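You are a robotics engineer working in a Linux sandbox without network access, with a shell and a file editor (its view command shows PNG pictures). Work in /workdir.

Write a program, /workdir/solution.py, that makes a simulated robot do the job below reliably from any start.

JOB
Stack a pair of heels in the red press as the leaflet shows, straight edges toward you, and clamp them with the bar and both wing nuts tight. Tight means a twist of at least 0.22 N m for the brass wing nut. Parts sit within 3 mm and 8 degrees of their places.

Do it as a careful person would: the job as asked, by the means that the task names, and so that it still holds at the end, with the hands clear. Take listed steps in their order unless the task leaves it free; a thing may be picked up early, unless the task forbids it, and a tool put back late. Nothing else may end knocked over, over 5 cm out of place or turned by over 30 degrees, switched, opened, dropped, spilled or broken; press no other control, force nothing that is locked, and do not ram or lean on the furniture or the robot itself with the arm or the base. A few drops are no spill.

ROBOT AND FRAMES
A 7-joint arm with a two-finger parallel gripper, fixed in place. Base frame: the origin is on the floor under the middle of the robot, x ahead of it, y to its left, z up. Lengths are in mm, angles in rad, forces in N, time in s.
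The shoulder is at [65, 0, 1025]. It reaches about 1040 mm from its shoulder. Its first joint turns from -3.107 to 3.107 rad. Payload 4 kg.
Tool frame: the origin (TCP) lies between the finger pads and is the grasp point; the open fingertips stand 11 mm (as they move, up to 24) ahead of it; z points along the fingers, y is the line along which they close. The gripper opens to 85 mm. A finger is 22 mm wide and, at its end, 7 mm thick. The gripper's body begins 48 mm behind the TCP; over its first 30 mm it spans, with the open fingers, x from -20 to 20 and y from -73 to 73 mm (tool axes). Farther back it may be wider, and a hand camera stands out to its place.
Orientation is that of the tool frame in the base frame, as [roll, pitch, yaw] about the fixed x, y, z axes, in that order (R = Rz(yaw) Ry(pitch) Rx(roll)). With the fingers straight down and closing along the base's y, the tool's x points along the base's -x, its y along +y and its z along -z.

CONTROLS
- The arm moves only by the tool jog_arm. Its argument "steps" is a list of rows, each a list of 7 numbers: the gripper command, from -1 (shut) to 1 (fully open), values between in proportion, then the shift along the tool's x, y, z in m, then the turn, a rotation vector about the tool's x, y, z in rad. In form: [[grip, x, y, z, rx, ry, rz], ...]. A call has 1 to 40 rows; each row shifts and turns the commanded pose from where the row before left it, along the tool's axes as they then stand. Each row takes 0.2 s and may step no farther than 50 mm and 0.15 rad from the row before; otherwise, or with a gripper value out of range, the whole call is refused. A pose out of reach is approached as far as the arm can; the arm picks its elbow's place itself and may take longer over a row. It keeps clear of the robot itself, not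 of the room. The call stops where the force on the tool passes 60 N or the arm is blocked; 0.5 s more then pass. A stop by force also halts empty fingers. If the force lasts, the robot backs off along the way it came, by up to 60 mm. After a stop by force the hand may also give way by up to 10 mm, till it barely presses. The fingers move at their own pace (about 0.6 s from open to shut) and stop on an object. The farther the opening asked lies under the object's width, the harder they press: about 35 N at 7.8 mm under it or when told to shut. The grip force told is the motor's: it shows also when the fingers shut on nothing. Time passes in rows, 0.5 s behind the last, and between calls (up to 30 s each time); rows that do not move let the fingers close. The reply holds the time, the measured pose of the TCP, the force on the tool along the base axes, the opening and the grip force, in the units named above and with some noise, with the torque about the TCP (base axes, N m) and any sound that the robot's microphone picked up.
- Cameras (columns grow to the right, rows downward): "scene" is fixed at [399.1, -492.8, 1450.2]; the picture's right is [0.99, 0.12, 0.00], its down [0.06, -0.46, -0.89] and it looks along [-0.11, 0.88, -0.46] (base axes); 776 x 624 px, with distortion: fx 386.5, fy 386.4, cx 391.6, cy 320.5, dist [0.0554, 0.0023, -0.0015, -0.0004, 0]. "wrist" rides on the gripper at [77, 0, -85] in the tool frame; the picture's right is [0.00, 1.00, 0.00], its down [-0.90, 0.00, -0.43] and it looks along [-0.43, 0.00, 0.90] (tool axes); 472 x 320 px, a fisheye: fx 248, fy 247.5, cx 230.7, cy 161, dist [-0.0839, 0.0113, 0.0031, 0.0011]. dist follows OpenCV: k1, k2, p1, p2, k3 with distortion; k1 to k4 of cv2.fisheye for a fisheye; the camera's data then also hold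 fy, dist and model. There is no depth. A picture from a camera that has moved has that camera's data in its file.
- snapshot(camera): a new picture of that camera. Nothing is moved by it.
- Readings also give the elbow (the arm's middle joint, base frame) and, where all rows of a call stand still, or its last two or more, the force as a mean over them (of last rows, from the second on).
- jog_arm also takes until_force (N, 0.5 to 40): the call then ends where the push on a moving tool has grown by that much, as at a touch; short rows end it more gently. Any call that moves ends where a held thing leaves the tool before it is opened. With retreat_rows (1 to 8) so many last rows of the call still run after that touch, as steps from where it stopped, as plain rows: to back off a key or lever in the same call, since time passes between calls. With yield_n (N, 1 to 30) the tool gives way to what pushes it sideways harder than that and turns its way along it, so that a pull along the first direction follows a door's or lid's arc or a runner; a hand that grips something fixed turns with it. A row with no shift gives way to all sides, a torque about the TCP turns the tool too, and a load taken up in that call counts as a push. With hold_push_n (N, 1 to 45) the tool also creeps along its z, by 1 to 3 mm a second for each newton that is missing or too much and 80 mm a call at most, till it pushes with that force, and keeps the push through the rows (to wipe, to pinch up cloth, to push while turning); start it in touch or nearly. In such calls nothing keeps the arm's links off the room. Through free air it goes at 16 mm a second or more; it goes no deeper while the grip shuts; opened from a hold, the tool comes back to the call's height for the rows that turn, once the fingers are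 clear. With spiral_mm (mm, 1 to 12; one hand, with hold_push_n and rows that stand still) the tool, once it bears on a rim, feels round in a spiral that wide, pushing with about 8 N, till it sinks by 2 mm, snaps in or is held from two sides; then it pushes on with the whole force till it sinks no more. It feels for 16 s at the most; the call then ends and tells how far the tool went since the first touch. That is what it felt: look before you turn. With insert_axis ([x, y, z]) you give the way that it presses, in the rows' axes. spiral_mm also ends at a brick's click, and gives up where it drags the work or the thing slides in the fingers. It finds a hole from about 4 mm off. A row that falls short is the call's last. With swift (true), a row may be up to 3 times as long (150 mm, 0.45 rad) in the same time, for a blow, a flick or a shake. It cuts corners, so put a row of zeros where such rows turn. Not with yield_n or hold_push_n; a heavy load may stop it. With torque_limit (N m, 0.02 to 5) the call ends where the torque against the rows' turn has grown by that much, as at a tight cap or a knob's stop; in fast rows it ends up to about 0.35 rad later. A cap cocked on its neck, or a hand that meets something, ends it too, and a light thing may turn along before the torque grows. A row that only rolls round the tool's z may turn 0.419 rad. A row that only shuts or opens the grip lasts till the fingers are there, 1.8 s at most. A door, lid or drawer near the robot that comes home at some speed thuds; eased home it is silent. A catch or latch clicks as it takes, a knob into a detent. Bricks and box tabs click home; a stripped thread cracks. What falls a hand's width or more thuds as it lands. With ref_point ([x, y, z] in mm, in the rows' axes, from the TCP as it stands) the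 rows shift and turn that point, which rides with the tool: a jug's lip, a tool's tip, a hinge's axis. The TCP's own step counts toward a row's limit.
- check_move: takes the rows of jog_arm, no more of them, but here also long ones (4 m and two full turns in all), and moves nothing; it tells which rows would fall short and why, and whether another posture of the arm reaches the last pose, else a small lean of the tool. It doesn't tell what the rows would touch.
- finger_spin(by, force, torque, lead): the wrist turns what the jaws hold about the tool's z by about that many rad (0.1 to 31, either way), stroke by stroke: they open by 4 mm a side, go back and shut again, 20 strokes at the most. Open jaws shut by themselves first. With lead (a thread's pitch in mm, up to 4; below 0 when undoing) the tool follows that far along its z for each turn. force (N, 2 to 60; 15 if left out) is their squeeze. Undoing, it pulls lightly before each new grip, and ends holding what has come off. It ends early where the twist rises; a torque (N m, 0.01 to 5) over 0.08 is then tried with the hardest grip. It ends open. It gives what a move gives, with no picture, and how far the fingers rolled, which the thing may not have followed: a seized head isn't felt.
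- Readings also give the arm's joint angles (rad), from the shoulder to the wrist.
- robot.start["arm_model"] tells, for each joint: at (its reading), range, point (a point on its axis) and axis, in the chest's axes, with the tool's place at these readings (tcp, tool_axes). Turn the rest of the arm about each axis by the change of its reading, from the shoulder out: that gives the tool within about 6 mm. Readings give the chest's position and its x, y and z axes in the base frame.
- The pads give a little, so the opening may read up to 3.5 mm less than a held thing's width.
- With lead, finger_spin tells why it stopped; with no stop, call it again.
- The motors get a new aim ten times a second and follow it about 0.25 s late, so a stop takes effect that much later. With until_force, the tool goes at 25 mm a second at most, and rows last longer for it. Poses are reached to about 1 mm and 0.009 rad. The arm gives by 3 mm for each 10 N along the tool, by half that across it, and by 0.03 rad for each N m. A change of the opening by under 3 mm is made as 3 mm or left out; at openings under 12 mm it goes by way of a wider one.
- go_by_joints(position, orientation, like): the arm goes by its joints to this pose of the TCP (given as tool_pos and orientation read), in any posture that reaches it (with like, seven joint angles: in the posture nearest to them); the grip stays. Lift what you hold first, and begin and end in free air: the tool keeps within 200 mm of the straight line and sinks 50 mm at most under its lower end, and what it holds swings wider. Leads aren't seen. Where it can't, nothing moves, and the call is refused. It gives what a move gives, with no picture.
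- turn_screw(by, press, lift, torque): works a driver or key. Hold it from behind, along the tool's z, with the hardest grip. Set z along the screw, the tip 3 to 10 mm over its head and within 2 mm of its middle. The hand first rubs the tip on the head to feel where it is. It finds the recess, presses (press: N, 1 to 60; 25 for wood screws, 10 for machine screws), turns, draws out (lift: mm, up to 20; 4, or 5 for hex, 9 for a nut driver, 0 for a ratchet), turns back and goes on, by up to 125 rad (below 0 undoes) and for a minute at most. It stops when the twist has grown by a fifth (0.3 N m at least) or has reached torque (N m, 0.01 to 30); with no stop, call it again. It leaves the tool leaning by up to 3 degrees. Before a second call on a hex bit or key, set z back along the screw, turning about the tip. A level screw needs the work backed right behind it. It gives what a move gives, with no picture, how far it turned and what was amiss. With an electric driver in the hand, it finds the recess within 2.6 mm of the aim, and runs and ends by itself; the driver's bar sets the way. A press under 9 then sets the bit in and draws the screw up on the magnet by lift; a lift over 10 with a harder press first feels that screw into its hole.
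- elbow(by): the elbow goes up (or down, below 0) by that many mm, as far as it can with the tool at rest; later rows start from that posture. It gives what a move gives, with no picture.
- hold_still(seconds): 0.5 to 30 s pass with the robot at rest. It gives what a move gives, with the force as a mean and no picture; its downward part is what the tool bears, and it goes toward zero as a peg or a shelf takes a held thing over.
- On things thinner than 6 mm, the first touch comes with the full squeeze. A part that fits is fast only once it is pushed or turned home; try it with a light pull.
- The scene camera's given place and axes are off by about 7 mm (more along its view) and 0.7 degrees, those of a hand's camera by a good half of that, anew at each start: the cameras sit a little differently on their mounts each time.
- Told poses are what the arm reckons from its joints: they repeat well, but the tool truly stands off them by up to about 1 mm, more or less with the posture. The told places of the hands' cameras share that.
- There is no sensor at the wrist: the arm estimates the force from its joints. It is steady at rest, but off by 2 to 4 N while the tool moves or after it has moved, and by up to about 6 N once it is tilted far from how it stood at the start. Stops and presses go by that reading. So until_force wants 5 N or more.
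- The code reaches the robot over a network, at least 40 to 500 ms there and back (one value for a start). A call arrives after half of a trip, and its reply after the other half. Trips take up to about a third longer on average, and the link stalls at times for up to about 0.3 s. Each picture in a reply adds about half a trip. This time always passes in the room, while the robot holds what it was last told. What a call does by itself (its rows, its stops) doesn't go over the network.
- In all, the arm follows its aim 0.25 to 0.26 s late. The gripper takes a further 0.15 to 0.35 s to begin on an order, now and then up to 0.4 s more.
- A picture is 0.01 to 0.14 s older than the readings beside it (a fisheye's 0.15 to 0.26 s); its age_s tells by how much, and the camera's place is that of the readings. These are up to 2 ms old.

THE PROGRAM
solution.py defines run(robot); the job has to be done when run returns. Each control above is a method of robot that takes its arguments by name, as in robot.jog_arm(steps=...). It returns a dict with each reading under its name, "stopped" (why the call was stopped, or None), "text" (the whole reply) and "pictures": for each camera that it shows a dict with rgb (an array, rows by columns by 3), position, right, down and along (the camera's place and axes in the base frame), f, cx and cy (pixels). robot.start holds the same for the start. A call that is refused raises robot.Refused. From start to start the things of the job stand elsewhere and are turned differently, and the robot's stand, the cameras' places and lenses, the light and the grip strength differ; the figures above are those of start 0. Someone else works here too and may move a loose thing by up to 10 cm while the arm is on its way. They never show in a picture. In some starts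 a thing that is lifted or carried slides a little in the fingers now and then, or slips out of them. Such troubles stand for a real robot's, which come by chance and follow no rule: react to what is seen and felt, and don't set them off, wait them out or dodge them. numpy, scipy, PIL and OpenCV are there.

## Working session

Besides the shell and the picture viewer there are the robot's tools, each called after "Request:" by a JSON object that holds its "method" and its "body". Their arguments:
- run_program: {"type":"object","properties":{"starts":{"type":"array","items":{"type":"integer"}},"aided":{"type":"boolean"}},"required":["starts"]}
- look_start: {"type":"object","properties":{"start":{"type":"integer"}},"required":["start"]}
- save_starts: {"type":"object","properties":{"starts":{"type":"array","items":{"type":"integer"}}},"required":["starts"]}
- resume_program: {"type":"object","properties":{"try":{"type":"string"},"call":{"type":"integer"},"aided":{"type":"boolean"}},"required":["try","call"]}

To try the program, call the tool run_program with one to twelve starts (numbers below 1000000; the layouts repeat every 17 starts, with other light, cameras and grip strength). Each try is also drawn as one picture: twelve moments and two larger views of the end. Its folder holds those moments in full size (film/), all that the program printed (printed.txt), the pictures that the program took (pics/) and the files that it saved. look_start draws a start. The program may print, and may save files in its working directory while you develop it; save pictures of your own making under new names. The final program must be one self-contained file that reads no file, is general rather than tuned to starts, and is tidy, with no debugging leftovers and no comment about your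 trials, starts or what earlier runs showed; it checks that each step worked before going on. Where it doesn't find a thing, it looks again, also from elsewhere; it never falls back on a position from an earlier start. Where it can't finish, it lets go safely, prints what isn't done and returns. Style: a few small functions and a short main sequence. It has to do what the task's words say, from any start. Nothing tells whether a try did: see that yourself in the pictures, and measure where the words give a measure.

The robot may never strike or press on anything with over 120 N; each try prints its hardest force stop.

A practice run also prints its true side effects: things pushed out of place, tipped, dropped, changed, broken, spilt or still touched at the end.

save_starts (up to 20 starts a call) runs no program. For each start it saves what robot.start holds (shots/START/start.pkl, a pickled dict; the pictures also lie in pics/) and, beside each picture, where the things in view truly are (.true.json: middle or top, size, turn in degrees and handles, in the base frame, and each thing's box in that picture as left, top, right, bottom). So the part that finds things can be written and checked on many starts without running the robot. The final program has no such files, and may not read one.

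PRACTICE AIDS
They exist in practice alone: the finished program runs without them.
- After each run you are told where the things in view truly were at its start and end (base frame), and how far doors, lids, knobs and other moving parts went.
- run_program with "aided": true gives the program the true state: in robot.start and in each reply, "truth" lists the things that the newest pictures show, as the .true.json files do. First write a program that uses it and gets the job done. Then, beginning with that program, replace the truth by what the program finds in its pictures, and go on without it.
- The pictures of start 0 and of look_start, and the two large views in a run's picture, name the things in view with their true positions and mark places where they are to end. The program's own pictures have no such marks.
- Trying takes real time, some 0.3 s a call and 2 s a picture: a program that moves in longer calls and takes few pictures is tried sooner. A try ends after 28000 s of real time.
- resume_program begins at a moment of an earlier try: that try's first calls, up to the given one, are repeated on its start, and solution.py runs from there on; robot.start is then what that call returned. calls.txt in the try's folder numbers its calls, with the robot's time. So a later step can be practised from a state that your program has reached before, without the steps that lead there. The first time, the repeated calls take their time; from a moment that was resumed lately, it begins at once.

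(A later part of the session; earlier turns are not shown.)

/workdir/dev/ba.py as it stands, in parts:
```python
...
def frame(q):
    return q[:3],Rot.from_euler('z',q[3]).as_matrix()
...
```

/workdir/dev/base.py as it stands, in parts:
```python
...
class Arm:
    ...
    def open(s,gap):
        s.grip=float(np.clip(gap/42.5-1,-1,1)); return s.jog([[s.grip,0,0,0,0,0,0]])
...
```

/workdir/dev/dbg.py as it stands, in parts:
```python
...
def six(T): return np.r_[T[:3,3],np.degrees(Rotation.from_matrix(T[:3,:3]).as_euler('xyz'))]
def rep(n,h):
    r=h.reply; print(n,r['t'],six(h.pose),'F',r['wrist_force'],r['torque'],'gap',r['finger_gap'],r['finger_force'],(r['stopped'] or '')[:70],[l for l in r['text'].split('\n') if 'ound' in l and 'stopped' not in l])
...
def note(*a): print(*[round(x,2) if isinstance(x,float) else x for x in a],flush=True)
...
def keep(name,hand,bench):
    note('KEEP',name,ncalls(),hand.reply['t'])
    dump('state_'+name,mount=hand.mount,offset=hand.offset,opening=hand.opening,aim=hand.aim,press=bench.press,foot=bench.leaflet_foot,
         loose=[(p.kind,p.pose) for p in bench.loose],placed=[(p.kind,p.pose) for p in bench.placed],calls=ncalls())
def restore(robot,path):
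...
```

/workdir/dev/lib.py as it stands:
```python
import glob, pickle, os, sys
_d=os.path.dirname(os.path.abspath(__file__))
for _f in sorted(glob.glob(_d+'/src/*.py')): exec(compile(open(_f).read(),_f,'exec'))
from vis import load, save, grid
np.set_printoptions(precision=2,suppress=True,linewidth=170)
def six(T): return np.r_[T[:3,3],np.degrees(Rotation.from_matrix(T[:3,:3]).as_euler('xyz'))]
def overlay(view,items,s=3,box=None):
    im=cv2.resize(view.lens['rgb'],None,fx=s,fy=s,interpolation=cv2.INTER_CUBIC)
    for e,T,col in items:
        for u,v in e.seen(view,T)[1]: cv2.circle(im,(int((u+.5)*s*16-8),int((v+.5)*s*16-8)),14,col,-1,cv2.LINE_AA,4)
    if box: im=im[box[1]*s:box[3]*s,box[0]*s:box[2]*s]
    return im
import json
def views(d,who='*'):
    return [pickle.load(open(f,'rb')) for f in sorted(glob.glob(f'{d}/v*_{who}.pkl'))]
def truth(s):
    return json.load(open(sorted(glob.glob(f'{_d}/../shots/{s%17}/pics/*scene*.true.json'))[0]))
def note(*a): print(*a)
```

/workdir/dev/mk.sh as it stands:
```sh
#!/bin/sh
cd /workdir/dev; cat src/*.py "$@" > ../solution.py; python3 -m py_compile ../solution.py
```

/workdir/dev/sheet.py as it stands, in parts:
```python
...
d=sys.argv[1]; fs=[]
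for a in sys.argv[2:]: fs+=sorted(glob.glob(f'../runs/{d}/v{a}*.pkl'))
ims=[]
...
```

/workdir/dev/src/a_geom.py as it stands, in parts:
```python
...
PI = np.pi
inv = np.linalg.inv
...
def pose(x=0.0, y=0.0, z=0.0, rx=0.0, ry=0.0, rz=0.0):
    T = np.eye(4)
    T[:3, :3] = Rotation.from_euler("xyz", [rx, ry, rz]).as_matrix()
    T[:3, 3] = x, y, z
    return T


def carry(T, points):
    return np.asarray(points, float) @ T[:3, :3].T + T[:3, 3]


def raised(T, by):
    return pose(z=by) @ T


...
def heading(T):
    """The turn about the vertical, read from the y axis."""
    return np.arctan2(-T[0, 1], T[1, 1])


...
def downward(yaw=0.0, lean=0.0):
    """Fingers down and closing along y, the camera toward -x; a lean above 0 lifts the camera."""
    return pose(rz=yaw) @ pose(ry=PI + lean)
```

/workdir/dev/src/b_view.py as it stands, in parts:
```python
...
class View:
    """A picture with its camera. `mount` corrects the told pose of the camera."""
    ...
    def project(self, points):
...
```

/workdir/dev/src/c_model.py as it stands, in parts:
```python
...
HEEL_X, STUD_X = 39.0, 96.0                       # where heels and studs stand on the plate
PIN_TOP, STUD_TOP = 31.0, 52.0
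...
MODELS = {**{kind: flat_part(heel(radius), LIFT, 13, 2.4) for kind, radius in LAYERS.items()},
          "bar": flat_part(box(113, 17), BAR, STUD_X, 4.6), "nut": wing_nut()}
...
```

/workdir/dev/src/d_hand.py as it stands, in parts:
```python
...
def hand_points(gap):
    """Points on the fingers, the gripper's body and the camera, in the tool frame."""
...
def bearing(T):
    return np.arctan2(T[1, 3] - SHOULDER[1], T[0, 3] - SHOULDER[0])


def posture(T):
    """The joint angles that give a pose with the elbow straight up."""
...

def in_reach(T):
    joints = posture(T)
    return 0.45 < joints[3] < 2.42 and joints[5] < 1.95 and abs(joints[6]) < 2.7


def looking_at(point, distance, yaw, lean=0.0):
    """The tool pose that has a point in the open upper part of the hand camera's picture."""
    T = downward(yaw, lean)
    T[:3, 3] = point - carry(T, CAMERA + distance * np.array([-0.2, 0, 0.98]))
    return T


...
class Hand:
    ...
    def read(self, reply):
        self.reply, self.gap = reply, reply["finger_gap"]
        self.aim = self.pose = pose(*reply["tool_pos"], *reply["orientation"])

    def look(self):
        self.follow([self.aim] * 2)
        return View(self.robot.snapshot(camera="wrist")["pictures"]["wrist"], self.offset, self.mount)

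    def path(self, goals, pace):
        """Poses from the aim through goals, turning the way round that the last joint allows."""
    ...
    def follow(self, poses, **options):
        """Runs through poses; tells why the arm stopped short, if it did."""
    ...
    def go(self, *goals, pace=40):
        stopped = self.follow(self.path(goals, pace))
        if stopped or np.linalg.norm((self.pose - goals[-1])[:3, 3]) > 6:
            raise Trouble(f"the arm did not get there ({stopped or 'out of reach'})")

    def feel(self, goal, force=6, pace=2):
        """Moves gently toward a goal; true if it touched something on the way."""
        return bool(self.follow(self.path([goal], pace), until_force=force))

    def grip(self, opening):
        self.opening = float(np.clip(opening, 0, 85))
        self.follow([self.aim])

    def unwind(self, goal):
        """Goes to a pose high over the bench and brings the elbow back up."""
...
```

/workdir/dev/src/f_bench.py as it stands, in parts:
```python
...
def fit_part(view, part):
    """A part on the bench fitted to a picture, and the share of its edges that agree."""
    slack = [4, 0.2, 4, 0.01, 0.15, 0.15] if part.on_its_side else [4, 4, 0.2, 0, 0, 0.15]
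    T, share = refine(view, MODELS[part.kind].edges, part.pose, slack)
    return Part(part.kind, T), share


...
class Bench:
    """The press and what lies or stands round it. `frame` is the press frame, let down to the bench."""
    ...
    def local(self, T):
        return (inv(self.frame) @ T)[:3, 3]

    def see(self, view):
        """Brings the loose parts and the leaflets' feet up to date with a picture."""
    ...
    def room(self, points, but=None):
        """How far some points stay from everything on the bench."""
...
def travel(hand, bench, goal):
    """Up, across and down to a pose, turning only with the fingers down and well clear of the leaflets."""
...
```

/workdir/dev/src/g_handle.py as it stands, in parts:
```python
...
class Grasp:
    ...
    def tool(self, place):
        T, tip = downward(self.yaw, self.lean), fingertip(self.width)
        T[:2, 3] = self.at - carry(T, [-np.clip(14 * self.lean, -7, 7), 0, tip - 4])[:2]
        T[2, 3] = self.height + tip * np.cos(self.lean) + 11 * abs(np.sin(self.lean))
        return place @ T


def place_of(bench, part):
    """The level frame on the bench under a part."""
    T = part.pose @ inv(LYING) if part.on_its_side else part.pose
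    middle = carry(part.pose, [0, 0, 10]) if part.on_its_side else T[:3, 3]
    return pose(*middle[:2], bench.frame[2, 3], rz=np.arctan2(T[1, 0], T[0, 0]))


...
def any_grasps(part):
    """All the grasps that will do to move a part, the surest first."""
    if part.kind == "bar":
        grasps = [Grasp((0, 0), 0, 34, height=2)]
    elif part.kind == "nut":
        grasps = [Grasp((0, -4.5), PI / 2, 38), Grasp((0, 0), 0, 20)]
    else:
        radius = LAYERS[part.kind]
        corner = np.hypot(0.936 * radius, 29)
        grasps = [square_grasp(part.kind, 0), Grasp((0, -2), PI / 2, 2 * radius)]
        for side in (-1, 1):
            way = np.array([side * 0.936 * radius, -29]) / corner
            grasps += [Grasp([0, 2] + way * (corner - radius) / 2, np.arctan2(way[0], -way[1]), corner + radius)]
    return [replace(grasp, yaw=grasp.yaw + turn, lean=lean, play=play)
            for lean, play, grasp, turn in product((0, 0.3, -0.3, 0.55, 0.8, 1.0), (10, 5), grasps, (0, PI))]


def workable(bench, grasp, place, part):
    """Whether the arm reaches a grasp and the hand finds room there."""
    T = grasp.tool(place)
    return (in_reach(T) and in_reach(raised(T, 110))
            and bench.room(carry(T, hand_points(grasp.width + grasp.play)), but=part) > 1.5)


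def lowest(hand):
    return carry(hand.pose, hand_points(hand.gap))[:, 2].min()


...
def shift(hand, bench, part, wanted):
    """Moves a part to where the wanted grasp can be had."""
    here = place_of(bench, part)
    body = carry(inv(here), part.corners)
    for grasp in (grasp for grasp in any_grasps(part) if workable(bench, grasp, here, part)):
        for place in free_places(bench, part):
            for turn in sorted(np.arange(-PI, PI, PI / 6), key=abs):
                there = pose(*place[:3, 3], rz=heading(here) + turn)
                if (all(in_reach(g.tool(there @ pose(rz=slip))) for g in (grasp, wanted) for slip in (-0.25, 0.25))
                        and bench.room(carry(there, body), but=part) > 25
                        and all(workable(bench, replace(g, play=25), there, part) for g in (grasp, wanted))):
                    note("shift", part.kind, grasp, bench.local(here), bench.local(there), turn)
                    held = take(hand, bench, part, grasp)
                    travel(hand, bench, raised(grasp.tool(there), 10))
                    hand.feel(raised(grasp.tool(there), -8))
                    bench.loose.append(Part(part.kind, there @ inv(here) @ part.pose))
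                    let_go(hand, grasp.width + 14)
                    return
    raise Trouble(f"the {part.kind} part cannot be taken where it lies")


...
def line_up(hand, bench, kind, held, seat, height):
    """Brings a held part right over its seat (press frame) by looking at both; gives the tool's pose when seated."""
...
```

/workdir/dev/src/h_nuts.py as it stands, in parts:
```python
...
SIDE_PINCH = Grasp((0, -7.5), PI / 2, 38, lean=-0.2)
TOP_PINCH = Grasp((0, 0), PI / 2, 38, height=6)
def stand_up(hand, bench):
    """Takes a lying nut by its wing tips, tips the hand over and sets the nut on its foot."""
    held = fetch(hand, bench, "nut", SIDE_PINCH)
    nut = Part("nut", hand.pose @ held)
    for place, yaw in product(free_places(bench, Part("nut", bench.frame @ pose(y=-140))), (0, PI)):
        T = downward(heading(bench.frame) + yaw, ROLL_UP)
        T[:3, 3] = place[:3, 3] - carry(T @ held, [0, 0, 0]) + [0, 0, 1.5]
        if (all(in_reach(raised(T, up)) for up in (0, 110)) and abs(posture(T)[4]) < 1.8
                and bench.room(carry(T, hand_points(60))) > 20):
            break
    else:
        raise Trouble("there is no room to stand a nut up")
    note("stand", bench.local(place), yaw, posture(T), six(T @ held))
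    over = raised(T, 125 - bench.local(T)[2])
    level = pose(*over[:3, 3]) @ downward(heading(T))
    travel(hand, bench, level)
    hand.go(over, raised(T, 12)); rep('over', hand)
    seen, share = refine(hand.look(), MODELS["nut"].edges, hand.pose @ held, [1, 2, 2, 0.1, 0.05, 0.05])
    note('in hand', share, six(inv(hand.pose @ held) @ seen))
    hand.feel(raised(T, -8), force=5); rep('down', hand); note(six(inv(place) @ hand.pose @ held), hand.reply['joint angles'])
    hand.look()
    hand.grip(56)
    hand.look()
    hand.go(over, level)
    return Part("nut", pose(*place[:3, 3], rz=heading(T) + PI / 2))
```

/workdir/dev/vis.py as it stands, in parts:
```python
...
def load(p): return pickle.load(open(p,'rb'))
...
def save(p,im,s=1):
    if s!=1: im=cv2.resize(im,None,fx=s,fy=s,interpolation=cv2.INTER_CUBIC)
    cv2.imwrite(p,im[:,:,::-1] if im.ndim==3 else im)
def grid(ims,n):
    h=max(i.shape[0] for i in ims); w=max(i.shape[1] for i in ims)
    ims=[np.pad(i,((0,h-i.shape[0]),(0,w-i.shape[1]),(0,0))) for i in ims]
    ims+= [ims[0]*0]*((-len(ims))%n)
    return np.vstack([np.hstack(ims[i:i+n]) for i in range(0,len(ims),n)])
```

View /tmp/a.png

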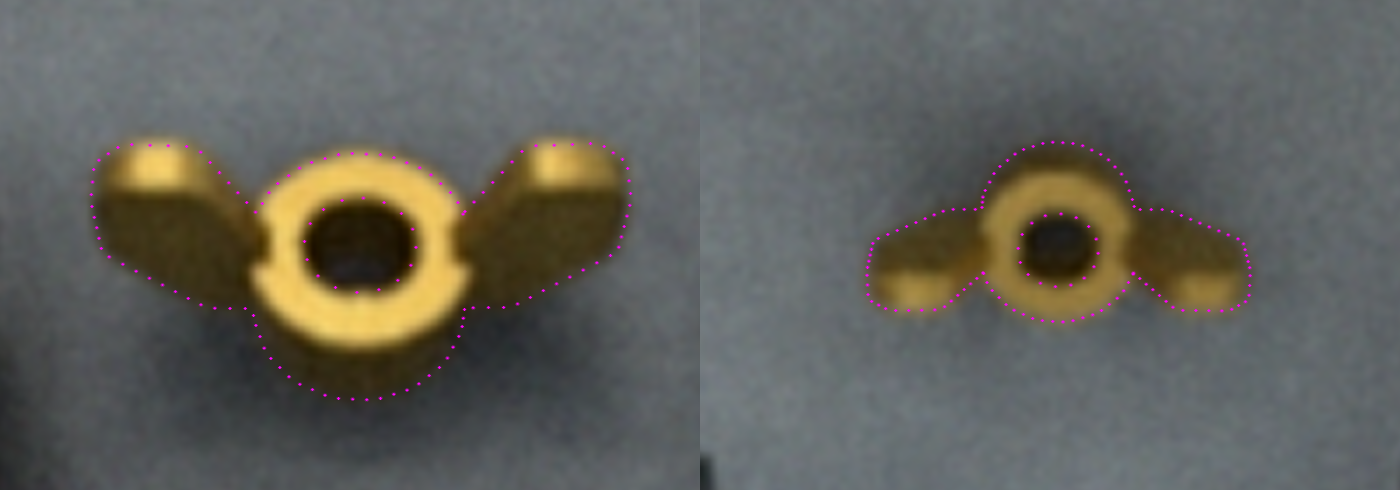

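```bash
cd /workdir/dev && cat > e10.py <<'EOF'

def run(robot):
    hand,bench=restore(robot,'011_start0/state_started'); press=bench.press
    hand.grip(50)
    T=press@pose(-STUD_X,0,0); T=pose(*T[:2,3],hand.pose[2,3])@downward(heading(hand.pose)+PI)
    hand.go(T); rep('back',hand)
    for i in range(3):
        r=robot.finger_spin(by=20,force=25,torque=0.35,lead=1.25); hand.read(r); print(r['text'].split('chest position')[0].replace('\n',' | '), r['text'].split('chest axes')[1][70:])
        r=robot.snapshot(camera='wrist'); print([t for t in r.get('truth',[]) if 'nut' in t['name']])
        if 'twist' in (hand.reply['stopped'] or '') : break
    for i in range(10): print(robot.hold_still(seconds=0.5)['torque'],end=' ')
    print(robot.hold_still(seconds=3)['text'])
EOF
./mk.sh dbg.py e10.py
```

```text
(no output)
```

Request:
{"method": "resume_program", "body": {"try": "011_start0", "call": 364, "aided": true}}

```text
start 0: the program ran to its end; ended at 756 s after 19 calls; force stops 0; side effects: none; picture: runs/012_start0/film.png
truly, at the start (base frame, mm): cream heel lift middle [359.0, 610.0, 744.0], turned 32.0 degrees; cream heel lift middle [689.0, 320.0, 744.0], turned -67.0 degrees; orange heel lift middle [581.0, 270.0, 744.0], turned 87.0 degrees; orange heel lift middle [206.0, 557.0, 744.0], turned -143.0 degrees; brown heel lift middle [290.0, 518.0, 744.0], turned 142.0 degrees; brown heel lift middle [491.0, 234.0, 744.0], turned -126.0 degrees; black top piece middle [554.0, 471.0, 744.0], turned 30.0 degrees; black top piece middle [165.0, 683.0, 744.0], turned 61.0 degrees; press bar middle [222.0, 402.0, 746.0], turned 135.0 degrees; brass wing nut middle [218.0, 740.0, 748.0], turned 147.0 degrees; brass wing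 nut middle [345.0, 302.0, 748.0], turned 51.0 degrees; red lasting pin middle [32.0, 736.0, 764.0], turned -45.0 degrees; red lasting pin middle [9.0, 759.0, 764.0], turned -45.0 degrees; red lasting pin middle [56.0, 761.0, 764.0], turned -45.0 degrees; red lasting pin middle [-14.0, 781.0, 764.0], turned -45.0 degrees; red lasting pin middle [34.0, 783.0, 764.0], turned -45.0 degrees
truly, at the end (base frame, mm): cream heel lift middle [408.0, 470.0, 756.0], turned -45.0 degrees; cream heel lift middle [463.0, 416.0, 756.0], turned -45.0 degrees; orange heel lift middle [408.0, 469.0, 764.0], turned -45.0 degrees; orange heel lift middle [463.0, 414.0, 764.0], turned -45.0 degrees; brown heel lift middle [406.0, 469.0, 772.0], turned -45.0 degrees; brown heel lift middle [462.0, 414.0, 772.0], turned -44.0 degrees; black top piece middle [406.0, 468.0, 780.0], turned -45.0 degrees; black top piece middle [461.0, 413.0, 780.0], turned -45.0 degrees; press bar middle [433.0, 440.0, 794.0], turned 135.0 degrees; brass wing nut middle [218.0, 740.0, 748.0], turned 147.0 degrees; brass wing nut middle [365.0, 508.0, 805.0], turned 149.0 degrees; heel leaflet middle [644.0, 628.0, 873.0], turned -46.0 degrees; steel shank middle [80.0, 829.0, 762.0], turned -45.0 degrees; red lasting pin middle [34.0, 783.0, 764.0], turned -45.0 degrees; pin block middle [48.0, 798.0, 750.0], turned -45.0 degrees
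25, 0.14] gap 50.5 0.0  []
t: 616.8 | tool_pos: [365.4, 508.8, 825.8] | orientation: [-3.137, 0.011, -2.136] | wrist_force: [0.3, 0.0, 1.8] | mean force: [0.12, -0.13, 1.87] | torque: [-0.15, 0.12, 0.12] | finger_gap: 55.4 | finger_force: 0.1 | joint angles: [1.309, 0.913, 0.565, 1.262, -0.492, 1.093, -2.838] | elbow: [153.1, 322.0, 1280.1] |  16.755
strokes: 6
[{'name': 'brass wing nut', 'centre': [218.0, 740.0, 748.0], 'size': [38.0, 17.0, 21.0], 'yaw': 147.0, 'tilt': 90, 'foot_top_z': [740.0, 757.0]}, {'name': 'brass wing nut', 'centre': [365.0, 508.0, 810.0], 'size': [38.0, 17.0, 21.0], 'yaw': 148.0, 'tilt': 0, 'foot_top_z': [799.0, 820.0]}]
t: 678.7 | tool_pos: [364.8, 508.4, 822.9] | orientation: [-3.129, 0.005, -2.14] | wrist_force: [-0.3, -0.5, 1.8] | mean force: [-0.19, -0.46, 1.8] | torque: [-0.11, -0.08, 0.06] | finger_gap: 55.4 | finger_force: 0.1 | joint angles: [1.316, 0.92, 0.571, 1.258, -0.49, 1.094, -2.847] | elbow: [151.1, 324.1, 1277.0] |  12.566
strokes: 5
[{'name': 'brass wing nut', 'centre': [218.0, 740.0, 748.0], 'size': [38.0, 17.0, 21.0], 'yaw': 147.0, 'tilt': 90, 'foot_top_z': [740.0, 757.0]}, {'name': 'brass wing nut', 'centre': [365.0, 508.0, 807.0], 'size': [38.0, 17.0, 21.0], 'yaw': 148.0, 'tilt': 0, 'foot_top_z': [797.0, 818.0]}]
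t: 740.5 | tool_pos: [365.3, 508.6, 821.5] | orientation: [-3.135, -0.002, -2.145] | wrist_force: [0.4, 0.7, 1.5] | mean force: [0.45, 0.67, 1.62] | torque: [-0.38, 0.12, 0.08] | finger_gap: 55.4 | finger_force: 0.1 | joint angles: [1.307, 0.927, 0.567, 1.246, -0.494, 1.107, -2.85] | elbow: [154.0, 325.0, 1274.9] |  12.566
strokes: 5
[{'name': 'brass wing nut', 'centre': [218.0, 740.0, 748.0], 'size': [38.0, 17.0, 21.0], 'yaw': 147.0, 'tilt': 90, 'foot_top_z': [740.0, 757.0]}, {'name': 'brass wing nut', 'centre': [365.0, 508.0, 805.0], 'size': [38.0, 17.0, 21.0], 'yaw': 149.0, 'tilt': 0, 'foot_top_z': [794.0, 815.0]}]
[-0.36, 0.1, 0.09] [-0.36, 0.11, 0.09] [-0.4, 0.11, 0.09] [-0.38, 0.12, 0.09] [-0.37, 0.11, 0.09] [-0.38, 0.12, 0.09] [-0.37, 0.11, 0.09] [-0.4, 0.11, 0.09] [-0.38, 0.11, 0.09] [-0.39, 0.11, 0.09] t: 755.7
tool_pos: [365.2, 508.6, 821.5]
orientation: [-3.135, -0.002, -2.145]
wrist_force: [0.5, 0.8, 1.7]
mean force: [0.38, 0.67, 1.67]
torque: [-0.42, 0.13, 0.08]
finger_gap: 55.4
finger_force: 0.1
joint angles: [1.307, 0.927, 0.567, 1.246, -0.494, 1.107, -2.85]
elbow: [154.0, 325.0, 1274.9]
chest position: [0.0, 0.0, 1024.8]
chest axes: [[1.0, 0.0, 0.0], [0.0, 1.0, 0.0], [0.0, 0.0, 1.0]]
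```

```bash
cd /workdir/dev && cat >> src/h_nuts.py <<'EOF'


def wind(hand, axis, by, step, **options):
    """Turns the hand clockwise about an upright axis; tells why it stopped short, if it did."""
    count = int(abs(by) / step) + 1
    return hand.follow([axis @ pose(rz=-by * (i + 1) / count) @ inv(axis) @ hand.aim for i in range(count)], **options)
EOF
cat > e11.py <<'EOF'

def run(robot):
    hand,bench=restore(robot,'011_start0/state_started'); press=bench.press
    def st(n):
        r=hand.reply; note(n,six(inv(press)@hand.pose)[[0,1,2,5]],'F',r['wrist_force'],r['torque'],r['finger_gap'],np.round(r['joint angles'],2)[[2,6]],(r['stopped'] or '')[:200],[l for l in r['text'].split('\n') if 'ound' in l])
    def at(side,yaw): return pose(*carry(press,[side*STUD_X,0,44+7+22.8]))@downward(yaw)
    def stroke(side,**o):
        y=heading(hand.pose); hand.grip(48)
        hand.follow([at(side,y)]); wind(hand,pose(*hand.aim[:3,3]),-PI,0.41); hand.grip(0)
        return wind(hand,pose(*hand.aim[:3,3]),PI,0.41,**o)
    for i in range(7): stroke(-1); st(f's{i}')
    hand.grip(50); y1=heading(hand.pose); hand.go(raised(hand.aim,40)); hand.look(); keep('one',hand,bench); note(y1)
    home=looking_at(carry(bench.frame,[0,-40,0]),330,bearing(press)+PI,0.2); travel(hand,bench,home); hand.unwind(home)
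    nut=stand_up(hand,bench)
    g=replace(TOP_PINCH,yaw=-PI/2); hand.opening=50
    travel(hand,bench,raised(g.tool(nut.pose),30)); nut.pose=fit_part(hand.look(),nut)[0].pose
    hand.go(g.tool(nut.pose)); hand.grip(0); held=inv(hand.pose)@nut.pose; held[1,3]=0; note(six(held))
    seat=pose(STUD_X,0,44,rz=-PI/2)
    travel(hand,bench,raised(press@seat,STUD_TOP+8-44)@inv(held))
    p,held=line_up(hand,bench,'nut',held,seat,STUD_TOP+6); keep('hover2',hand,bench); note(six(held))
    hand.feel(raised(hand.aim,-16),force=6,pace=1); st('touch')
    axis=pose(*(hand.pose@held)[:3,3])
    wind(hand,axis,-3.2,0.14,hold_push_n=5); st('back')
    note('pull',hand.feel(raised(hand.aim,3),force=6,pace=1)); st('pull')
    hand.feel(raised(hand.aim,-8),force=6,pace=1); st('touch')
    wind(hand,axis,4.2,0.14,hold_push_n=5); st('fwd')
    note('pull',hand.feel(raised(hand.aim,8),force=8,pace=1)); st('pull')
    for i in range(8): stroke(1); st(f's{i}')
    keep('two',hand,bench)
    for k in range(4):
        y=heading(hand.pose); hand.grip(48); hand.follow([at(1,y)]); wind(hand,pose(*hand.aim[:3,3]),-PI,0.41); hand.grip(0); st('grip')
        for i in range(8):
            s=wind(hand,pose(*hand.aim[:3,3]),PI/8,0.1,torque_limit=0.5); st(f't{k}.{i}')
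            if s: return
EOF
./mk.sh dbg.py e11.py
```

```text
(no output)
```

Request:
{"method": "resume_program", "body": {"try": "011_start0", "call": 364}}

```text
start 0: the program crashed; ended at 653 s after 59 calls; force stops 0; side effects: none; picture: runs/013_start0/film.png
truly, at the start (base frame, mm): cream heel lift middle [359.0, 610.0, 744.0], turned 32.0 degrees; cream heel lift middle [689.0, 320.0, 744.0], turned -67.0 degrees; orange heel lift middle [581.0, 270.0, 744.0], turned 87.0 degrees; orange heel lift middle [206.0, 557.0, 744.0], turned -143.0 degrees; brown heel lift middle [290.0, 518.0, 744.0], turned 142.0 degrees; brown heel lift middle [491.0, 234.0, 744.0], turned -126.0 degrees; black top piece middle [554.0, 471.0, 744.0], turned 30.0 degrees; black top piece middle [165.0, 683.0, 744.0], turned 61.0 degrees; press bar middle [222.0, 402.0, 746.0], turned 135.0 degrees; brass wing nut middle [218.0, 740.0, 748.0], turned 147.0 degrees; brass wing nut middle [345.0, 302.0, 748.0], turned 51.0 degrees; red lasting pin middle [32.0, 736.0, 764.0], turned -45.0 degrees; red lasting pin middle [9.0, 759.0, 764.0], turned -45.0 degrees; red lasting pin middle [56.0, 761.0, 764.0], turned -45.0 degrees; red lasting pin middle [-14.0, 781.0, 764.0], turned -45.0 degrees; red lasting pin middle [34.0, 783.0, 764.0], turned -45.0 degrees
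truly, at the end (base frame, mm): cream heel lift middle [408.0, 470.0, 756.0], turned -45.0 degrees; cream heel lift middle [463.0, 416.0, 756.0], turned -45.0 degrees; orange heel lift middle [408.0, 469.0, 764.0], turned -45.0 degrees; orange heel lift middle [463.0, 414.0, 764.0], turned -45.0 degrees; brown heel lift middle [406.0, 470.0, 772.0], turned -45.0 degrees; brown heel lift middle [462.0, 414.0, 772.0], turned -44.0 degrees; black top piece middle [406.0, 468.0, 780.0], turned -45.0 degrees; black top piece middle [461.0, 413.0, 780.0], turned -45.0 degrees; press bar middle [434.0, 440.0, 790.0], turned 135.0 degrees; brass wing nut middle [294.0, 641.0, 748.0], turned -124.0 degrees; brass wing nut middle [365.0, 508.0, 809.0], turned -152.0 degrees; steel shank middle [80.0, 829.0, 762.0], turned -45.0 degrees; red lasting pin middle [34.0, 783.0, 764.0], turned -45.0 degrees; pin block middle [48.0, 798.0, 750.0], turned -45.0 degrees; heel leaflet middle [644.0, 628.0, 873.0], turned -46.0 degrees; lasting leaflet middle [245.0, 1016.0, 873.0], turned -45.0 degrees
s0 [-96.03  -0.37  70.75 -17.11] F [2.1, -1.7, 2.3] [-0.34, 0.18, -0.02] 37.6 [ 1.29 -1.46]  []
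s1 [-96.74  -0.23  70.55 -17.4 ] F [-0.8, -2.3, 2.3] [-0.14, -0.11, 0.18] 37.6 [ 1.29 -1.47]  []
s2 [-96.24  -0.3   70.55 -17.4 ] F [2.7, -1.7, 2.0] [-0.23, 0.15, 0.2] 37.6 [ 1.29 -1.46]  []
s3 [-96.24  -0.45  70.55 -17.28] F [2.0, -4.0, 1.0] [0.05, 0.11, 0.08] 37.6 [ 1.29 -1.46]  []
s4 [-96.46  -0.09  70.55 -17.51] F [0.9, -1.2, 2.9] [-0.39, 0.08, 0.13] 37.6 [ 1.29 -1.47]  []
s5 [-96.46  -0.37  70.55 -17.68] F [2.2, -2.6, 1.6] [-0.09, 0.13, 0.27] 37.6 [ 1.29 -1.48]  []
s6 [-95.96  -0.45  70.45 -17.62] F [2.9, -2.1, 1.6] [-0.23, 0.29, 0.08] 37.6 [ 1.28 -1.47]  []
KEEP one 403 614.5
2.05
shift nut Grasp(at=(0, -4.5), yaw=1.5707963267948966, width=38, lean=0.3, height=1.0, play=10) [-365.04   58.88    0.  ] [-240.   40.    0.] 1.57
touch True -0.59
gap 38.0 38 [ 0.2   0.56  0.78  0.01 -0.29  0.06]
Traceback (most recent call last):
  File "solution.py", line 913, in run
    nut=stand_up(hand,bench)
  File "solution.py", line 830, in stand_up
    held = fetch(hand, bench, "nut", SIDE_PINCH)
  File "solution.py", line 794, in fetch
    return take(hand, bench, part, replace(wanted, play=play))
  File "solution.py", line 731, in take
    part = close_in(hand, bench, part, grasp)
  File "solution.py", line 718, in close_in
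    raise Trouble(f"there is no room to take the {part.kind} part this way")
<run_path>.Trouble: there is no room to take the nut part this way
```

```bash
cd /workdir/runs && cut -c1-230 $(ls -d 0*_start0 | tail -1)/printed.txt | head -48
```

```text
s0 [-96.03  -0.37  70.75 -17.11] F [2.1, -1.7, 2.3] [-0.34, 0.18, -0.02] 37.6 [ 1.29 -1.46]  []
s1 [-96.74  -0.23  70.55 -17.4 ] F [-0.8, -2.3, 2.3] [-0.14, -0.11, 0.18] 37.6 [ 1.29 -1.47]  []
s2 [-96.24  -0.3   70.55 -17.4 ] F [2.7, -1.7, 2.0] [-0.23, 0.15, 0.2] 37.6 [ 1.29 -1.46]  []
s3 [-96.24  -0.45  70.55 -17.28] F [2.0, -4.0, 1.0] [0.05, 0.11, 0.08] 37.6 [ 1.29 -1.46]  []
s4 [-96.46  -0.09  70.55 -17.51] F [0.9, -1.2, 2.9] [-0.39, 0.08, 0.13] 37.6 [ 1.29 -1.47]  []
s5 [-96.46  -0.37  70.55 -17.68] F [2.2, -2.6, 1.6] [-0.09, 0.13, 0.27] 37.6 [ 1.29 -1.48]  []
s6 [-95.96  -0.45  70.45 -17.62] F [2.9, -2.1, 1.6] [-0.23, 0.29, 0.08] 37.6 [ 1.28 -1.47]  []
KEEP one 403 614.5
2.05
shift nut Grasp(at=(0, -4.5), yaw=1.5707963267948966, width=38, lean=0.3, height=1.0, play=10) [-365.04   58.88    0.  ] [-240.   40.    0.] 1.57
touch True -0.59
gap 38.0 38 [ 0.2   0.56  0.78  0.01 -0.29  0.06]
Traceback (most recent call last):
  File "solution.py", line 913, in run
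    nut=stand_up(hand,bench)
  File "solution.py", line 830, in stand_up
    held = fetch(hand, bench, "nut", SIDE_PINCH)
  File "solution.py", line 794, in fetch
    return take(hand, bench, part, replace(wanted, play=play))
  File "solution.py", line 731, in take
    part = close_in(hand, bench, part, grasp)
  File "solution.py", line 718, in close_in
    raise Trouble(f"there is no room to take the {part.kind} part this way")
<run_path>.Trouble: there is no room to take the nut part this way
```

```bash
cd /workdir/dev && python3 - <<'EOF'
from lib import *
st=load('../runs/013_start0/state_one.pkl'); b=Bench(st['press']); b.leaflet_foot=st['foot']
for yaw in (-124,-123,-121):
  for xy in ((294,641),(292,638)):
    T=SIDE_PINCH.tool(pose(*xy,740,rz=np.radians(yaw))); print(posture(T),posture(raised(T,110))[3],b.room(carry(T,hand_points(48))))
v=views('../runs/013_start0','close_in')[-1]; b.see(View(v['pic'],v['offset'],v['mount'])); print([(p.kind,b.local(p.pose),six(p.pose)) for p in b.loose])
for p in b.loose:
    T=SIDE_PINCH.tool(place_of(b,p)); print(posture(T),posture(raised(T,110))[3],b.room(carry(T,hand_points(48)),but=p))
print(b.leaflet_foot[::8])
EOF
```

```text
[1.32 1.26 0.   0.59 0.19 1.37 1.18] 0.41838262063948745 30
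[1.32 1.24 0.   0.62 0.19 1.35 1.18] 0.4607955610084222 30
[1.32 1.25 0.   0.6  0.19 1.36 1.2 ] 0.433248327134077 30
[1.32 1.24 0.   0.63 0.19 1.34 1.19] 0.474345279431308 30
[1.32 1.24 0.   0.62 0.2  1.34 1.23] 0.4617958295817341 30
[1.32 1.23 0.   0.65 0.2  1.32 1.22] 0.5005773468681052 30
[('nut', array([-229.59,   45.22,    8.47]), array([ 303.21,  634.98,  748.72,   92.4 ,  -21.4 , -126.47]))]
[1.31 1.27 0.   0.56 0.19 1.39 1.15] 0.37777354759317483 30
[1000.   180.   180.   177.5  177.5  177.5 1000.  1000.  1000.  1000.  1000.   215.   195.   190.   190.   187.5  187.5  215.   192.5  187.5  187.5  187.5  187.5  187.5
  187.5  187.5  187.5  187.5  185.   185.   185.   185.   185.   185.  1000.  1000.  1000.  1000.  1000.  1000.  1000. ]
```

```bash
cd /workdir/dev && python3 - <<'EOF'
s=open('src/d_hand.py').read()
s=s.replace('''def in_reach(T):
    joints = posture(T)
    return 0.45 < joints[3] < 2.42 and joints[5] < 1.95 and abs(joints[6]) < 2.7''','''def in_reach(T, spare=0.0):
    """Whether the arm reaches a pose, with so many rad to spare in its joints."""
    joints = posture(T)
    return 0.45 + spare < joints[3] < 2.42 - spare and joints[5] < 1.95 and abs(joints[6]) < 2.7 - spare''')
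open('src/d_hand.py','w').write(s)
s=open('src/g_handle.py').read()
s=s.replace('''def workable(bench, grasp, place, part):''','''def workable(bench, grasp, place, part, spare=0.0):''')
s=s.replace("in_reach(T) and in_reach(raised(T, 110))","in_reach(T, spare) and in_reach(raised(T, 110), spare)")
s=s.replace('''                if (all(in_reach(g.tool(there @ pose(rz=slip))) for g in (grasp, wanted) for slip in (-0.25, 0.25))
                        and bench.room(carry(there, body), but=part) > 25
                        and all(workable(bench, replace(g, play=25), there, part) for g in (grasp, wanted))):''','''                if (all(workable(bench, replace(g, play=25), there, part, 0.3) for g in (grasp, wanted))
                        and bench.room(carry(there, body), but=part) > 25):''')
open('src/g_handle.py','w').write(s)
s=open('e11.py').read()
s=s.replace("011_start0/state_started","013_start0/state_one")
a=s.index("    for i in range(7): stroke(-1)"); b=s.index("    home=")
s=s[:a]+s[b:]
open('e11.py','w').write(s)
EOF
./mk.sh dbg.py e11.py
```

```text
(no output)
```

Request:
{"method": "resume_program", "body": {"try": "013_start0", "call": 403}}

```text
start 0: the program crashed; ended at 664 s after 29 calls; force stops 0; side effects: none; picture: runs/014_start0/film.png
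truly, at the start (base frame, mm): cream heel lift middle [359.0, 610.0, 744.0], turned 32.0 degrees; cream heel lift middle [689.0, 320.0, 744.0], turned -67.0 degrees; orange heel lift middle [581.0, 270.0, 744.0], turned 87.0 degrees; orange heel lift middle [206.0, 557.0, 744.0], turned -143.0 degrees; brown heel lift middle [290.0, 518.0, 744.0], turned 142.0 degrees; brown heel lift middle [491.0, 234.0, 744.0], turned -126.0 degrees; black top piece middle [554.0, 471.0, 744.0], turned 30.0 degrees; black top piece middle [165.0, 683.0, 744.0], turned 61.0 degrees; press bar middle [222.0, 402.0, 746.0], turned 135.0 degrees; brass wing nut middle [218.0, 740.0, 748.0], turned 147.0 degrees; brass wing nut middle [345.0, 302.0, 748.0], turned 51.0 degrees; red lasting pin middle [32.0, 736.0, 764.0], turned -45.0 degrees; red lasting pin middle [9.0, 759.0, 764.0], turned -45.0 degrees; red lasting pin middle [56.0, 761.0, 764.0], turned -45.0 degrees; red lasting pin middle [-14.0, 781.0, 764.0], turned -45.0 degrees; red lasting pin middle [34.0, 783.0, 764.0], turned -45.0 degrees
truly, at the end (base frame, mm): cream heel lift middle [408.0, 470.0, 756.0], turned -45.0 degrees; cream heel lift middle [463.0, 416.0, 756.0], turned -45.0 degrees; orange heel lift middle [408.0, 469.0, 764.0], turned -45.0 degrees; orange heel lift middle [463.0, 414.0, 764.0], turned -45.0 degrees; brown heel lift middle [406.0, 470.0, 772.0], turned -45.0 degrees; brown heel lift middle [462.0, 414.0, 772.0], turned -44.0 degrees; black top piece middle [406.0, 468.0, 780.0], turned -45.0 degrees; black top piece middle [461.0, 413.0, 780.0], turned -45.0 degrees; press bar middle [434.0, 440.0, 790.0], turned 135.0 degrees; brass wing nut middle [226.0, 578.0, 750.0], turned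 102.0 degrees; brass wing nut middle [365.0, 508.0, 809.0], turned -152.0 degrees; red lasting pin middle [56.0, 761.0, 764.0], turned -45.0 degrees; red lasting pin middle [32.0, 736.0, 764.0], turned -45.0 degrees; red lasting pin middle [34.0, 783.0, 764.0], turned -45.0 degrees; pin block middle [48.0, 798.0, 750.0], turned -45.0 degrees; steel shank middle [80.0, 829.0, 762.0], turned -45.0 degrees
shift nut Grasp(at=(0, -4.5), yaw=1.5707963267948966, width=38, lean=0.3, height=1.0, play=10) [-365.04   58.88    0.  ] [-240.  -30.    0.] -0.52
touch True -0.58
gap 38.0 38 [-0.16  0.14  0.56 -0.11  0.23  0.07]
touch True -0.42
gap 15.8 38 [ 0.74 -1.72 -5.17  0.2   0.34 -0.3 ]
Traceback (most recent call last):
  File "solution.py", line 911, in run
    nut=stand_up(hand,bench)
  File "solution.py", line 830, in stand_up
    held = fetch(hand, bench, "nut", SIDE_PINCH)
  File "solution.py", line 794, in fetch
    return take(hand, bench, part, replace(wanted, play=play))
  File "solution.py", line 747, in take
    raise Trouble(f"the {part.kind} part is not in the fingers")
<run_path>.Trouble: the nut part is not in the fingers
```

```bash
cd /workdir/runs && cut -c1-200 $(ls -d 0*_start0 | tail -1)/printed.txt | head -22
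```

```text
shift nut Grasp(at=(0, -4.5), yaw=1.5707963267948966, width=38, lean=0.3, height=1.0, play=10) [-365.04   58.88    0.  ] [-240.  -30.    0.] -0.52
touch True -0.58
gap 38.0 38 [-0.16  0.14  0.56 -0.11  0.23  0.07]
touch True -0.42
gap 15.8 38 [ 0.74 -1.72 -5.17  0.2   0.34 -0.3 ]
Traceback (most recent call last):
  File "solution.py", line 911, in run
    nut=stand_up(hand,bench)
  File "solution.py", line 830, in stand_up
    held = fetch(hand, bench, "nut", SIDE_PINCH)
  File "solution.py", line 794, in fetch
    return take(hand, bench, part, replace(wanted, play=play))
  File "solution.py", line 747, in take
    raise Trouble(f"the {part.kind} part is not in the fingers")
<run_path>.Trouble: the nut part is not in the fingers
```

```bash
cd /workdir/dev && python3 - <<'EOF'
from lib import *
st=load('../runs/013_start0/state_one.pkl'); b=Bench(st['press']); ims=[]
for v in views('../runs/014_start0','close_in'):
    V=View(v['pic'],v['offset'],v['mount']); b.loose=[]; b.see(V)
    print([(p.kind,b.local(p.pose),six(p.pose)) for p in b.loose])
    if b.loose: q=b.loose[0]
    q,sh=fit_part(V,q); print(six(q.pose),sh)
    u,w=V.project(carry(q.pose,[0,0,10])).astype(int)
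    ims.append(overlay(V,[(MODELS['nut'].edges,q.pose,(255,0,255))],4,(u-50,w-45,u+50,w+45)))
save('/tmp/a.png',grid(ims,4))
EOF
```

```text
[('nut', array([-361.96,   49.42,    8.49]), array([212.57, 731.55, 748.74,  90.13,  -2.93, 147.99]))]
[212.12 731.65 748.74  90.44  -7.82 146.25] 0.7522123893805309
[('nut', array([-362.15,   48.91,    8.46]), array([212.07, 731.32, 748.71,  91.2 ,   4.22, 147.57]))]
[212.24 731.19 748.68  91.37   4.93 148.56] 0.8468468468468469
[('nut', array([-247.34,  -38.85,    8.48]), array([231.2 , 588.08, 748.73,  94.39,  20.19, 115.28]))]
[231.23 587.81 748.82  94.9   22.3  116.49] 0.7545454545454545
[('nut', array([-245.6 ,  -38.98,    8.44]), array([232.34, 586.76, 748.69,  89.71,  21.2 , 121.15]))]
[232.21 586.74 748.61  89.77  21.59 121.13] 0.7383177570093458
```

View /tmp/a.png

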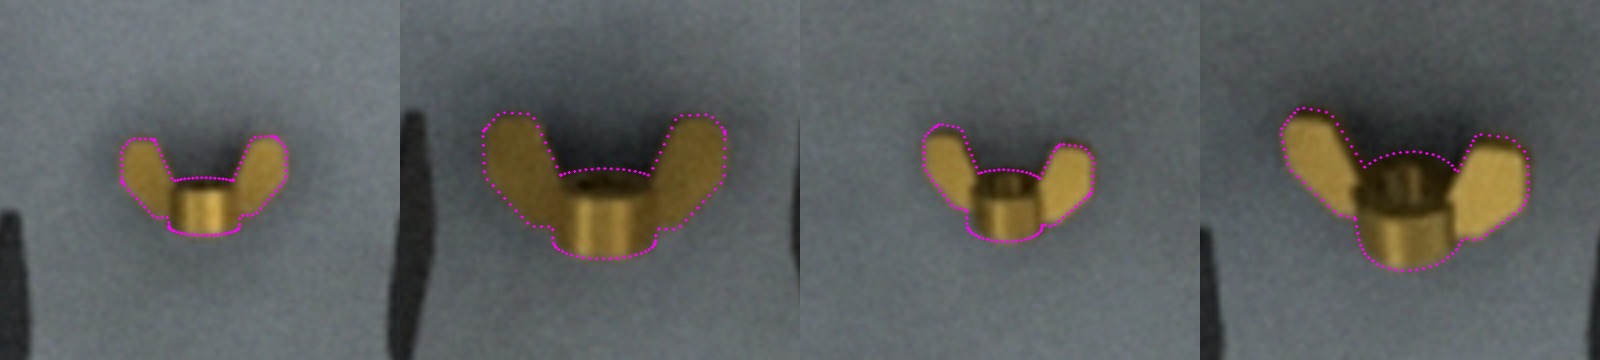

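```bash
cd /workdir/dev && sed -i 's/SIDE_PINCH = .*/SIDE_PINCH = Grasp((0, -8), PI \/ 2, 38, height=-0.5)/' src/h_nuts.py && sed -i 's/grasps = \[Grasp((0, -4.5), PI \/ 2, 38), /grasps = [Grasp((0, -4.5), PI \/ 2, 38, height=-0.5), /' src/g_handle.py && sed -i 's/T\[:3, 3\] = place\[:3, 3\] - carry(T @ held, \[0, 0, 0\]) + \[0, 0, 1.5\]/T[:3, 3] = place[:3, 3] - carry(T @ held, [0, 0, 0]) + [0, 0, 3]/' src/h_nuts.py && ./mk.sh dbg.py e11.py
```

```text
(no output)
```

Request:
{"method": "resume_program", "body": {"try": "013_start0", "call": 403}}

```text
start 0: the program crashed; ended at 661 s after 29 calls; force stops 0; side effects: none; picture: runs/015_start0/film.png
truly, at the start (base frame, mm): cream heel lift middle [359.0, 610.0, 744.0], turned 32.0 degrees; cream heel lift middle [689.0, 320.0, 744.0], turned -67.0 degrees; orange heel lift middle [581.0, 270.0, 744.0], turned 87.0 degrees; orange heel lift middle [206.0, 557.0, 744.0], turned -143.0 degrees; brown heel lift middle [290.0, 518.0, 744.0], turned 142.0 degrees; brown heel lift middle [491.0, 234.0, 744.0], turned -126.0 degrees; black top piece middle [554.0, 471.0, 744.0], turned 30.0 degrees; black top piece middle [165.0, 683.0, 744.0], turned 61.0 degrees; press bar middle [222.0, 402.0, 746.0], turned 135.0 degrees; brass wing nut middle [218.0, 740.0, 748.0], turned 147.0 degrees; brass wing nut middle [345.0, 302.0, 748.0], turned 51.0 degrees; red lasting pin middle [32.0, 736.0, 764.0], turned -45.0 degrees; red lasting pin middle [9.0, 759.0, 764.0], turned -45.0 degrees; red lasting pin middle [56.0, 761.0, 764.0], turned -45.0 degrees; red lasting pin middle [-14.0, 781.0, 764.0], turned -45.0 degrees; red lasting pin middle [34.0, 783.0, 764.0], turned -45.0 degrees
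truly, at the end (base frame, mm): cream heel lift middle [408.0, 470.0, 756.0], turned -45.0 degrees; cream heel lift middle [463.0, 416.0, 756.0], turned -45.0 degrees; orange heel lift middle [408.0, 469.0, 764.0], turned -45.0 degrees; orange heel lift middle [463.0, 414.0, 764.0], turned -45.0 degrees; brown heel lift middle [406.0, 470.0, 772.0], turned -45.0 degrees; brown heel lift middle [462.0, 414.0, 772.0], turned -44.0 degrees; black top piece middle [406.0, 468.0, 780.0], turned -45.0 degrees; black top piece middle [461.0, 413.0, 780.0], turned -45.0 degrees; press bar middle [434.0, 440.0, 790.0], turned 135.0 degrees; brass wing nut middle [237.0, 565.0, 748.0], turned -39.0 degrees; brass wing nut middle [365.0, 508.0, 809.0], turned -152.0 degrees; red lasting pin middle [56.0, 761.0, 764.0], turned -45.0 degrees; red lasting pin middle [32.0, 736.0, 764.0], turned -45.0 degrees; steel shank middle [80.0, 829.0, 762.0], turned -45.0 degrees; red lasting pin middle [34.0, 783.0, 764.0], turned -45.0 degrees; pin block middle [48.0, 798.0, 750.0], turned -45.0 degrees
shift nut Grasp(at=(0, -4.5), yaw=1.5707963267948966, width=38, lean=0.3, height=-0.5, play=10) [-365.04   58.88    0.  ] [-240.    5.    0.] -0.0
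touch True -0.5
gap 38.0 38 [ 0.17  0.3  -0.07  0.04  0.23 -0.01]
touch True -0.65
gap 0.0 38 [ 0.17  0.37 -1.15 -0.02  0.4   0.08]
Traceback (most recent call last):
  File "solution.py", line 911, in run
    nut=stand_up(hand,bench)
  File "solution.py", line 830, in stand_up
    held = fetch(hand, bench, "nut", SIDE_PINCH)
  File "solution.py", line 794, in fetch
    return take(hand, bench, part, replace(wanted, play=play))
  File "solution.py", line 747, in take
    raise Trouble(f"the {part.kind} part is not in the fingers")
<run_path>.Trouble: the nut part is not in the fingers
```

```bash
cd /workdir/runs && cut -c1-200 $(ls -d 0*_start0 | tail -1)/printed.txt | head -32
```

```text
shift nut Grasp(at=(0, -4.5), yaw=1.5707963267948966, width=38, lean=0.3, height=-0.5, play=10) [-365.04   58.88    0.  ] [-240.    5.    0.] -0.0
touch True -0.5
gap 38.0 38 [ 0.17  0.3  -0.07  0.04  0.23 -0.01]
touch True -0.65
gap 0.0 38 [ 0.17  0.37 -1.15 -0.02  0.4   0.08]
Traceback (most recent call last):
  File "solution.py", line 911, in run
    nut=stand_up(hand,bench)
  File "solution.py", line 830, in stand_up
    held = fetch(hand, bench, "nut", SIDE_PINCH)
  File "solution.py", line 794, in fetch
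    return take(hand, bench, part, replace(wanted, play=play))
  File "solution.py", line 747, in take
    raise Trouble(f"the {part.kind} part is not in the fingers")
<run_path>.Trouble: the nut part is not in the fingers
```

```bash
cd /workdir/dev && cat > t10.py <<'EOF'
from lib import *
st=load('../runs/013_start0/state_one.pkl'); b=Bench(st['press']); ims=[]
for v in views('../runs/'+sys.argv[1],'close_in'):
    V=View(v['pic'],v['offset'],v['mount']); b.loose=[]; b.see(V)
    if b.loose: q=b.loose[0]
    q,sh=fit_part(V,q); print(six(q.pose),sh,six(inv(v['pose'])@q.pose))
    u,w=V.project(carry(q.pose,[0,0,10])).astype(int)
    ims.append(overlay(V,[(MODELS['nut'].edges,q.pose,(255,0,255))],3,(u-70,w-45,u+70,w+75)))
save('/tmp/a.png',grid(ims,4))
EOF
python3 t10.py 015_start0; tail -12 ../runs/015_start0/calls.txt
```

```text
[212.4  731.3  748.74  91.37   9.88 149.08] 0.7631578947368421 [-47.9    1.32 112.01 -71.26  -8.65 -95.19]
[212.13 731.46 748.68  90.17   2.51 147.51] 0.8018018018018018 [-26.35   0.03  40.54 -72.63  -2.21 -91.06]
[260.1  607.29 748.51  89.3   21.13 147.65] 0.7909090909090909 [-16.85  -2.79 118.48 -90.26 -21.33 -91.2 ]
[260.32 607.41 748.52  89.38  22.31 147.72] 0.7757009345794392 [-17.46  -1.2   44.03 -90.43 -22.4  -88.25]
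421 648.0 s jog_arm
422 649.0 s jog_arm
423 649.1 s snapshot
424 651.1 s jog_arm
425 652.3 s jog_arm
426 652.4 s snapshot
427 653.3 s jog_arm
428 656.1 s jog_arm
429 657.0 s jog_arm
430 658.9 s jog_arm
431 660.3 s jog_arm
432 661.3 s jog_arm
```

View /tmp/a.png

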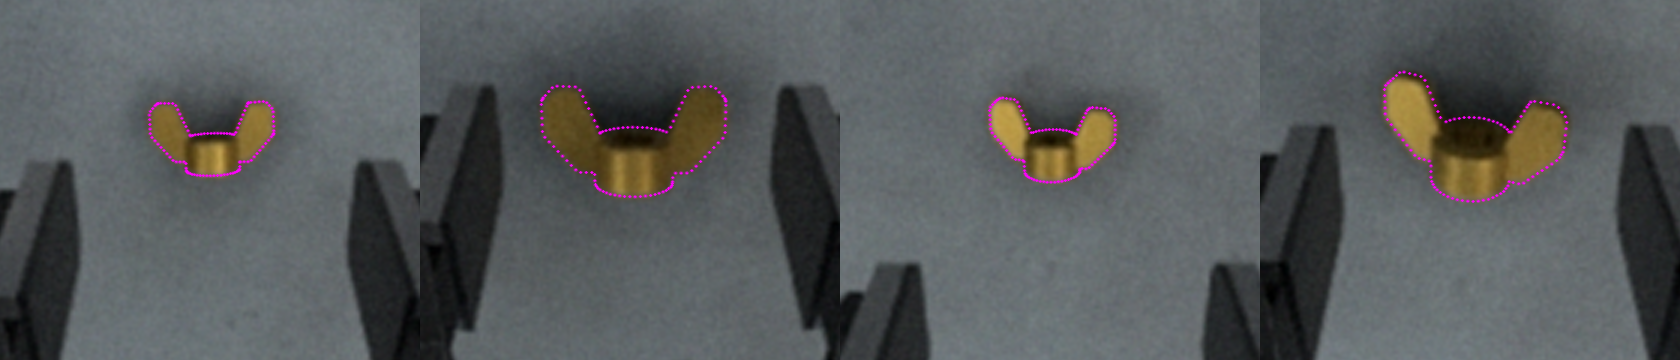

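```bash
cd /workdir/dev && cat > e12.py <<'EOF'

def run(robot):
    hand,bench=restore(robot,'013_start0/state_one'); hand.aim=hand.pose; hand.opening=48
    rep('start',hand); note(lowest(hand)-bench.frame[2,3]); hand.look()
    for o in (43,39,35.5,32,28):
        hand.grip(o); rep(str(o),hand); hand.look()
EOF
./mk.sh dbg.py e12.py
cat > crop.py <<'EOF'
from lib import *
d=sys.argv[1]; fs=[]
for a in sys.argv[2:]: fs+=sorted(glob.glob(f'../runs/{d}/v{a}*.pkl'))
ims=[]
for f in fs:
    im=cv2.resize(load(f)['pic']['rgb'][160:280,160:305],None,fx=3.4,fy=3.4,interpolation=cv2.INTER_CUBIC)
    im=np.clip(im*1.4,0,255).astype(np.uint8)
    cv2.putText(im,os.path.basename(f)[:-4],(5,20),0,.6,(255,255,0),2); ims.append(im)
save('/tmp/a.png',grid(ims,3))
EOF
```

```text
(no output)
```

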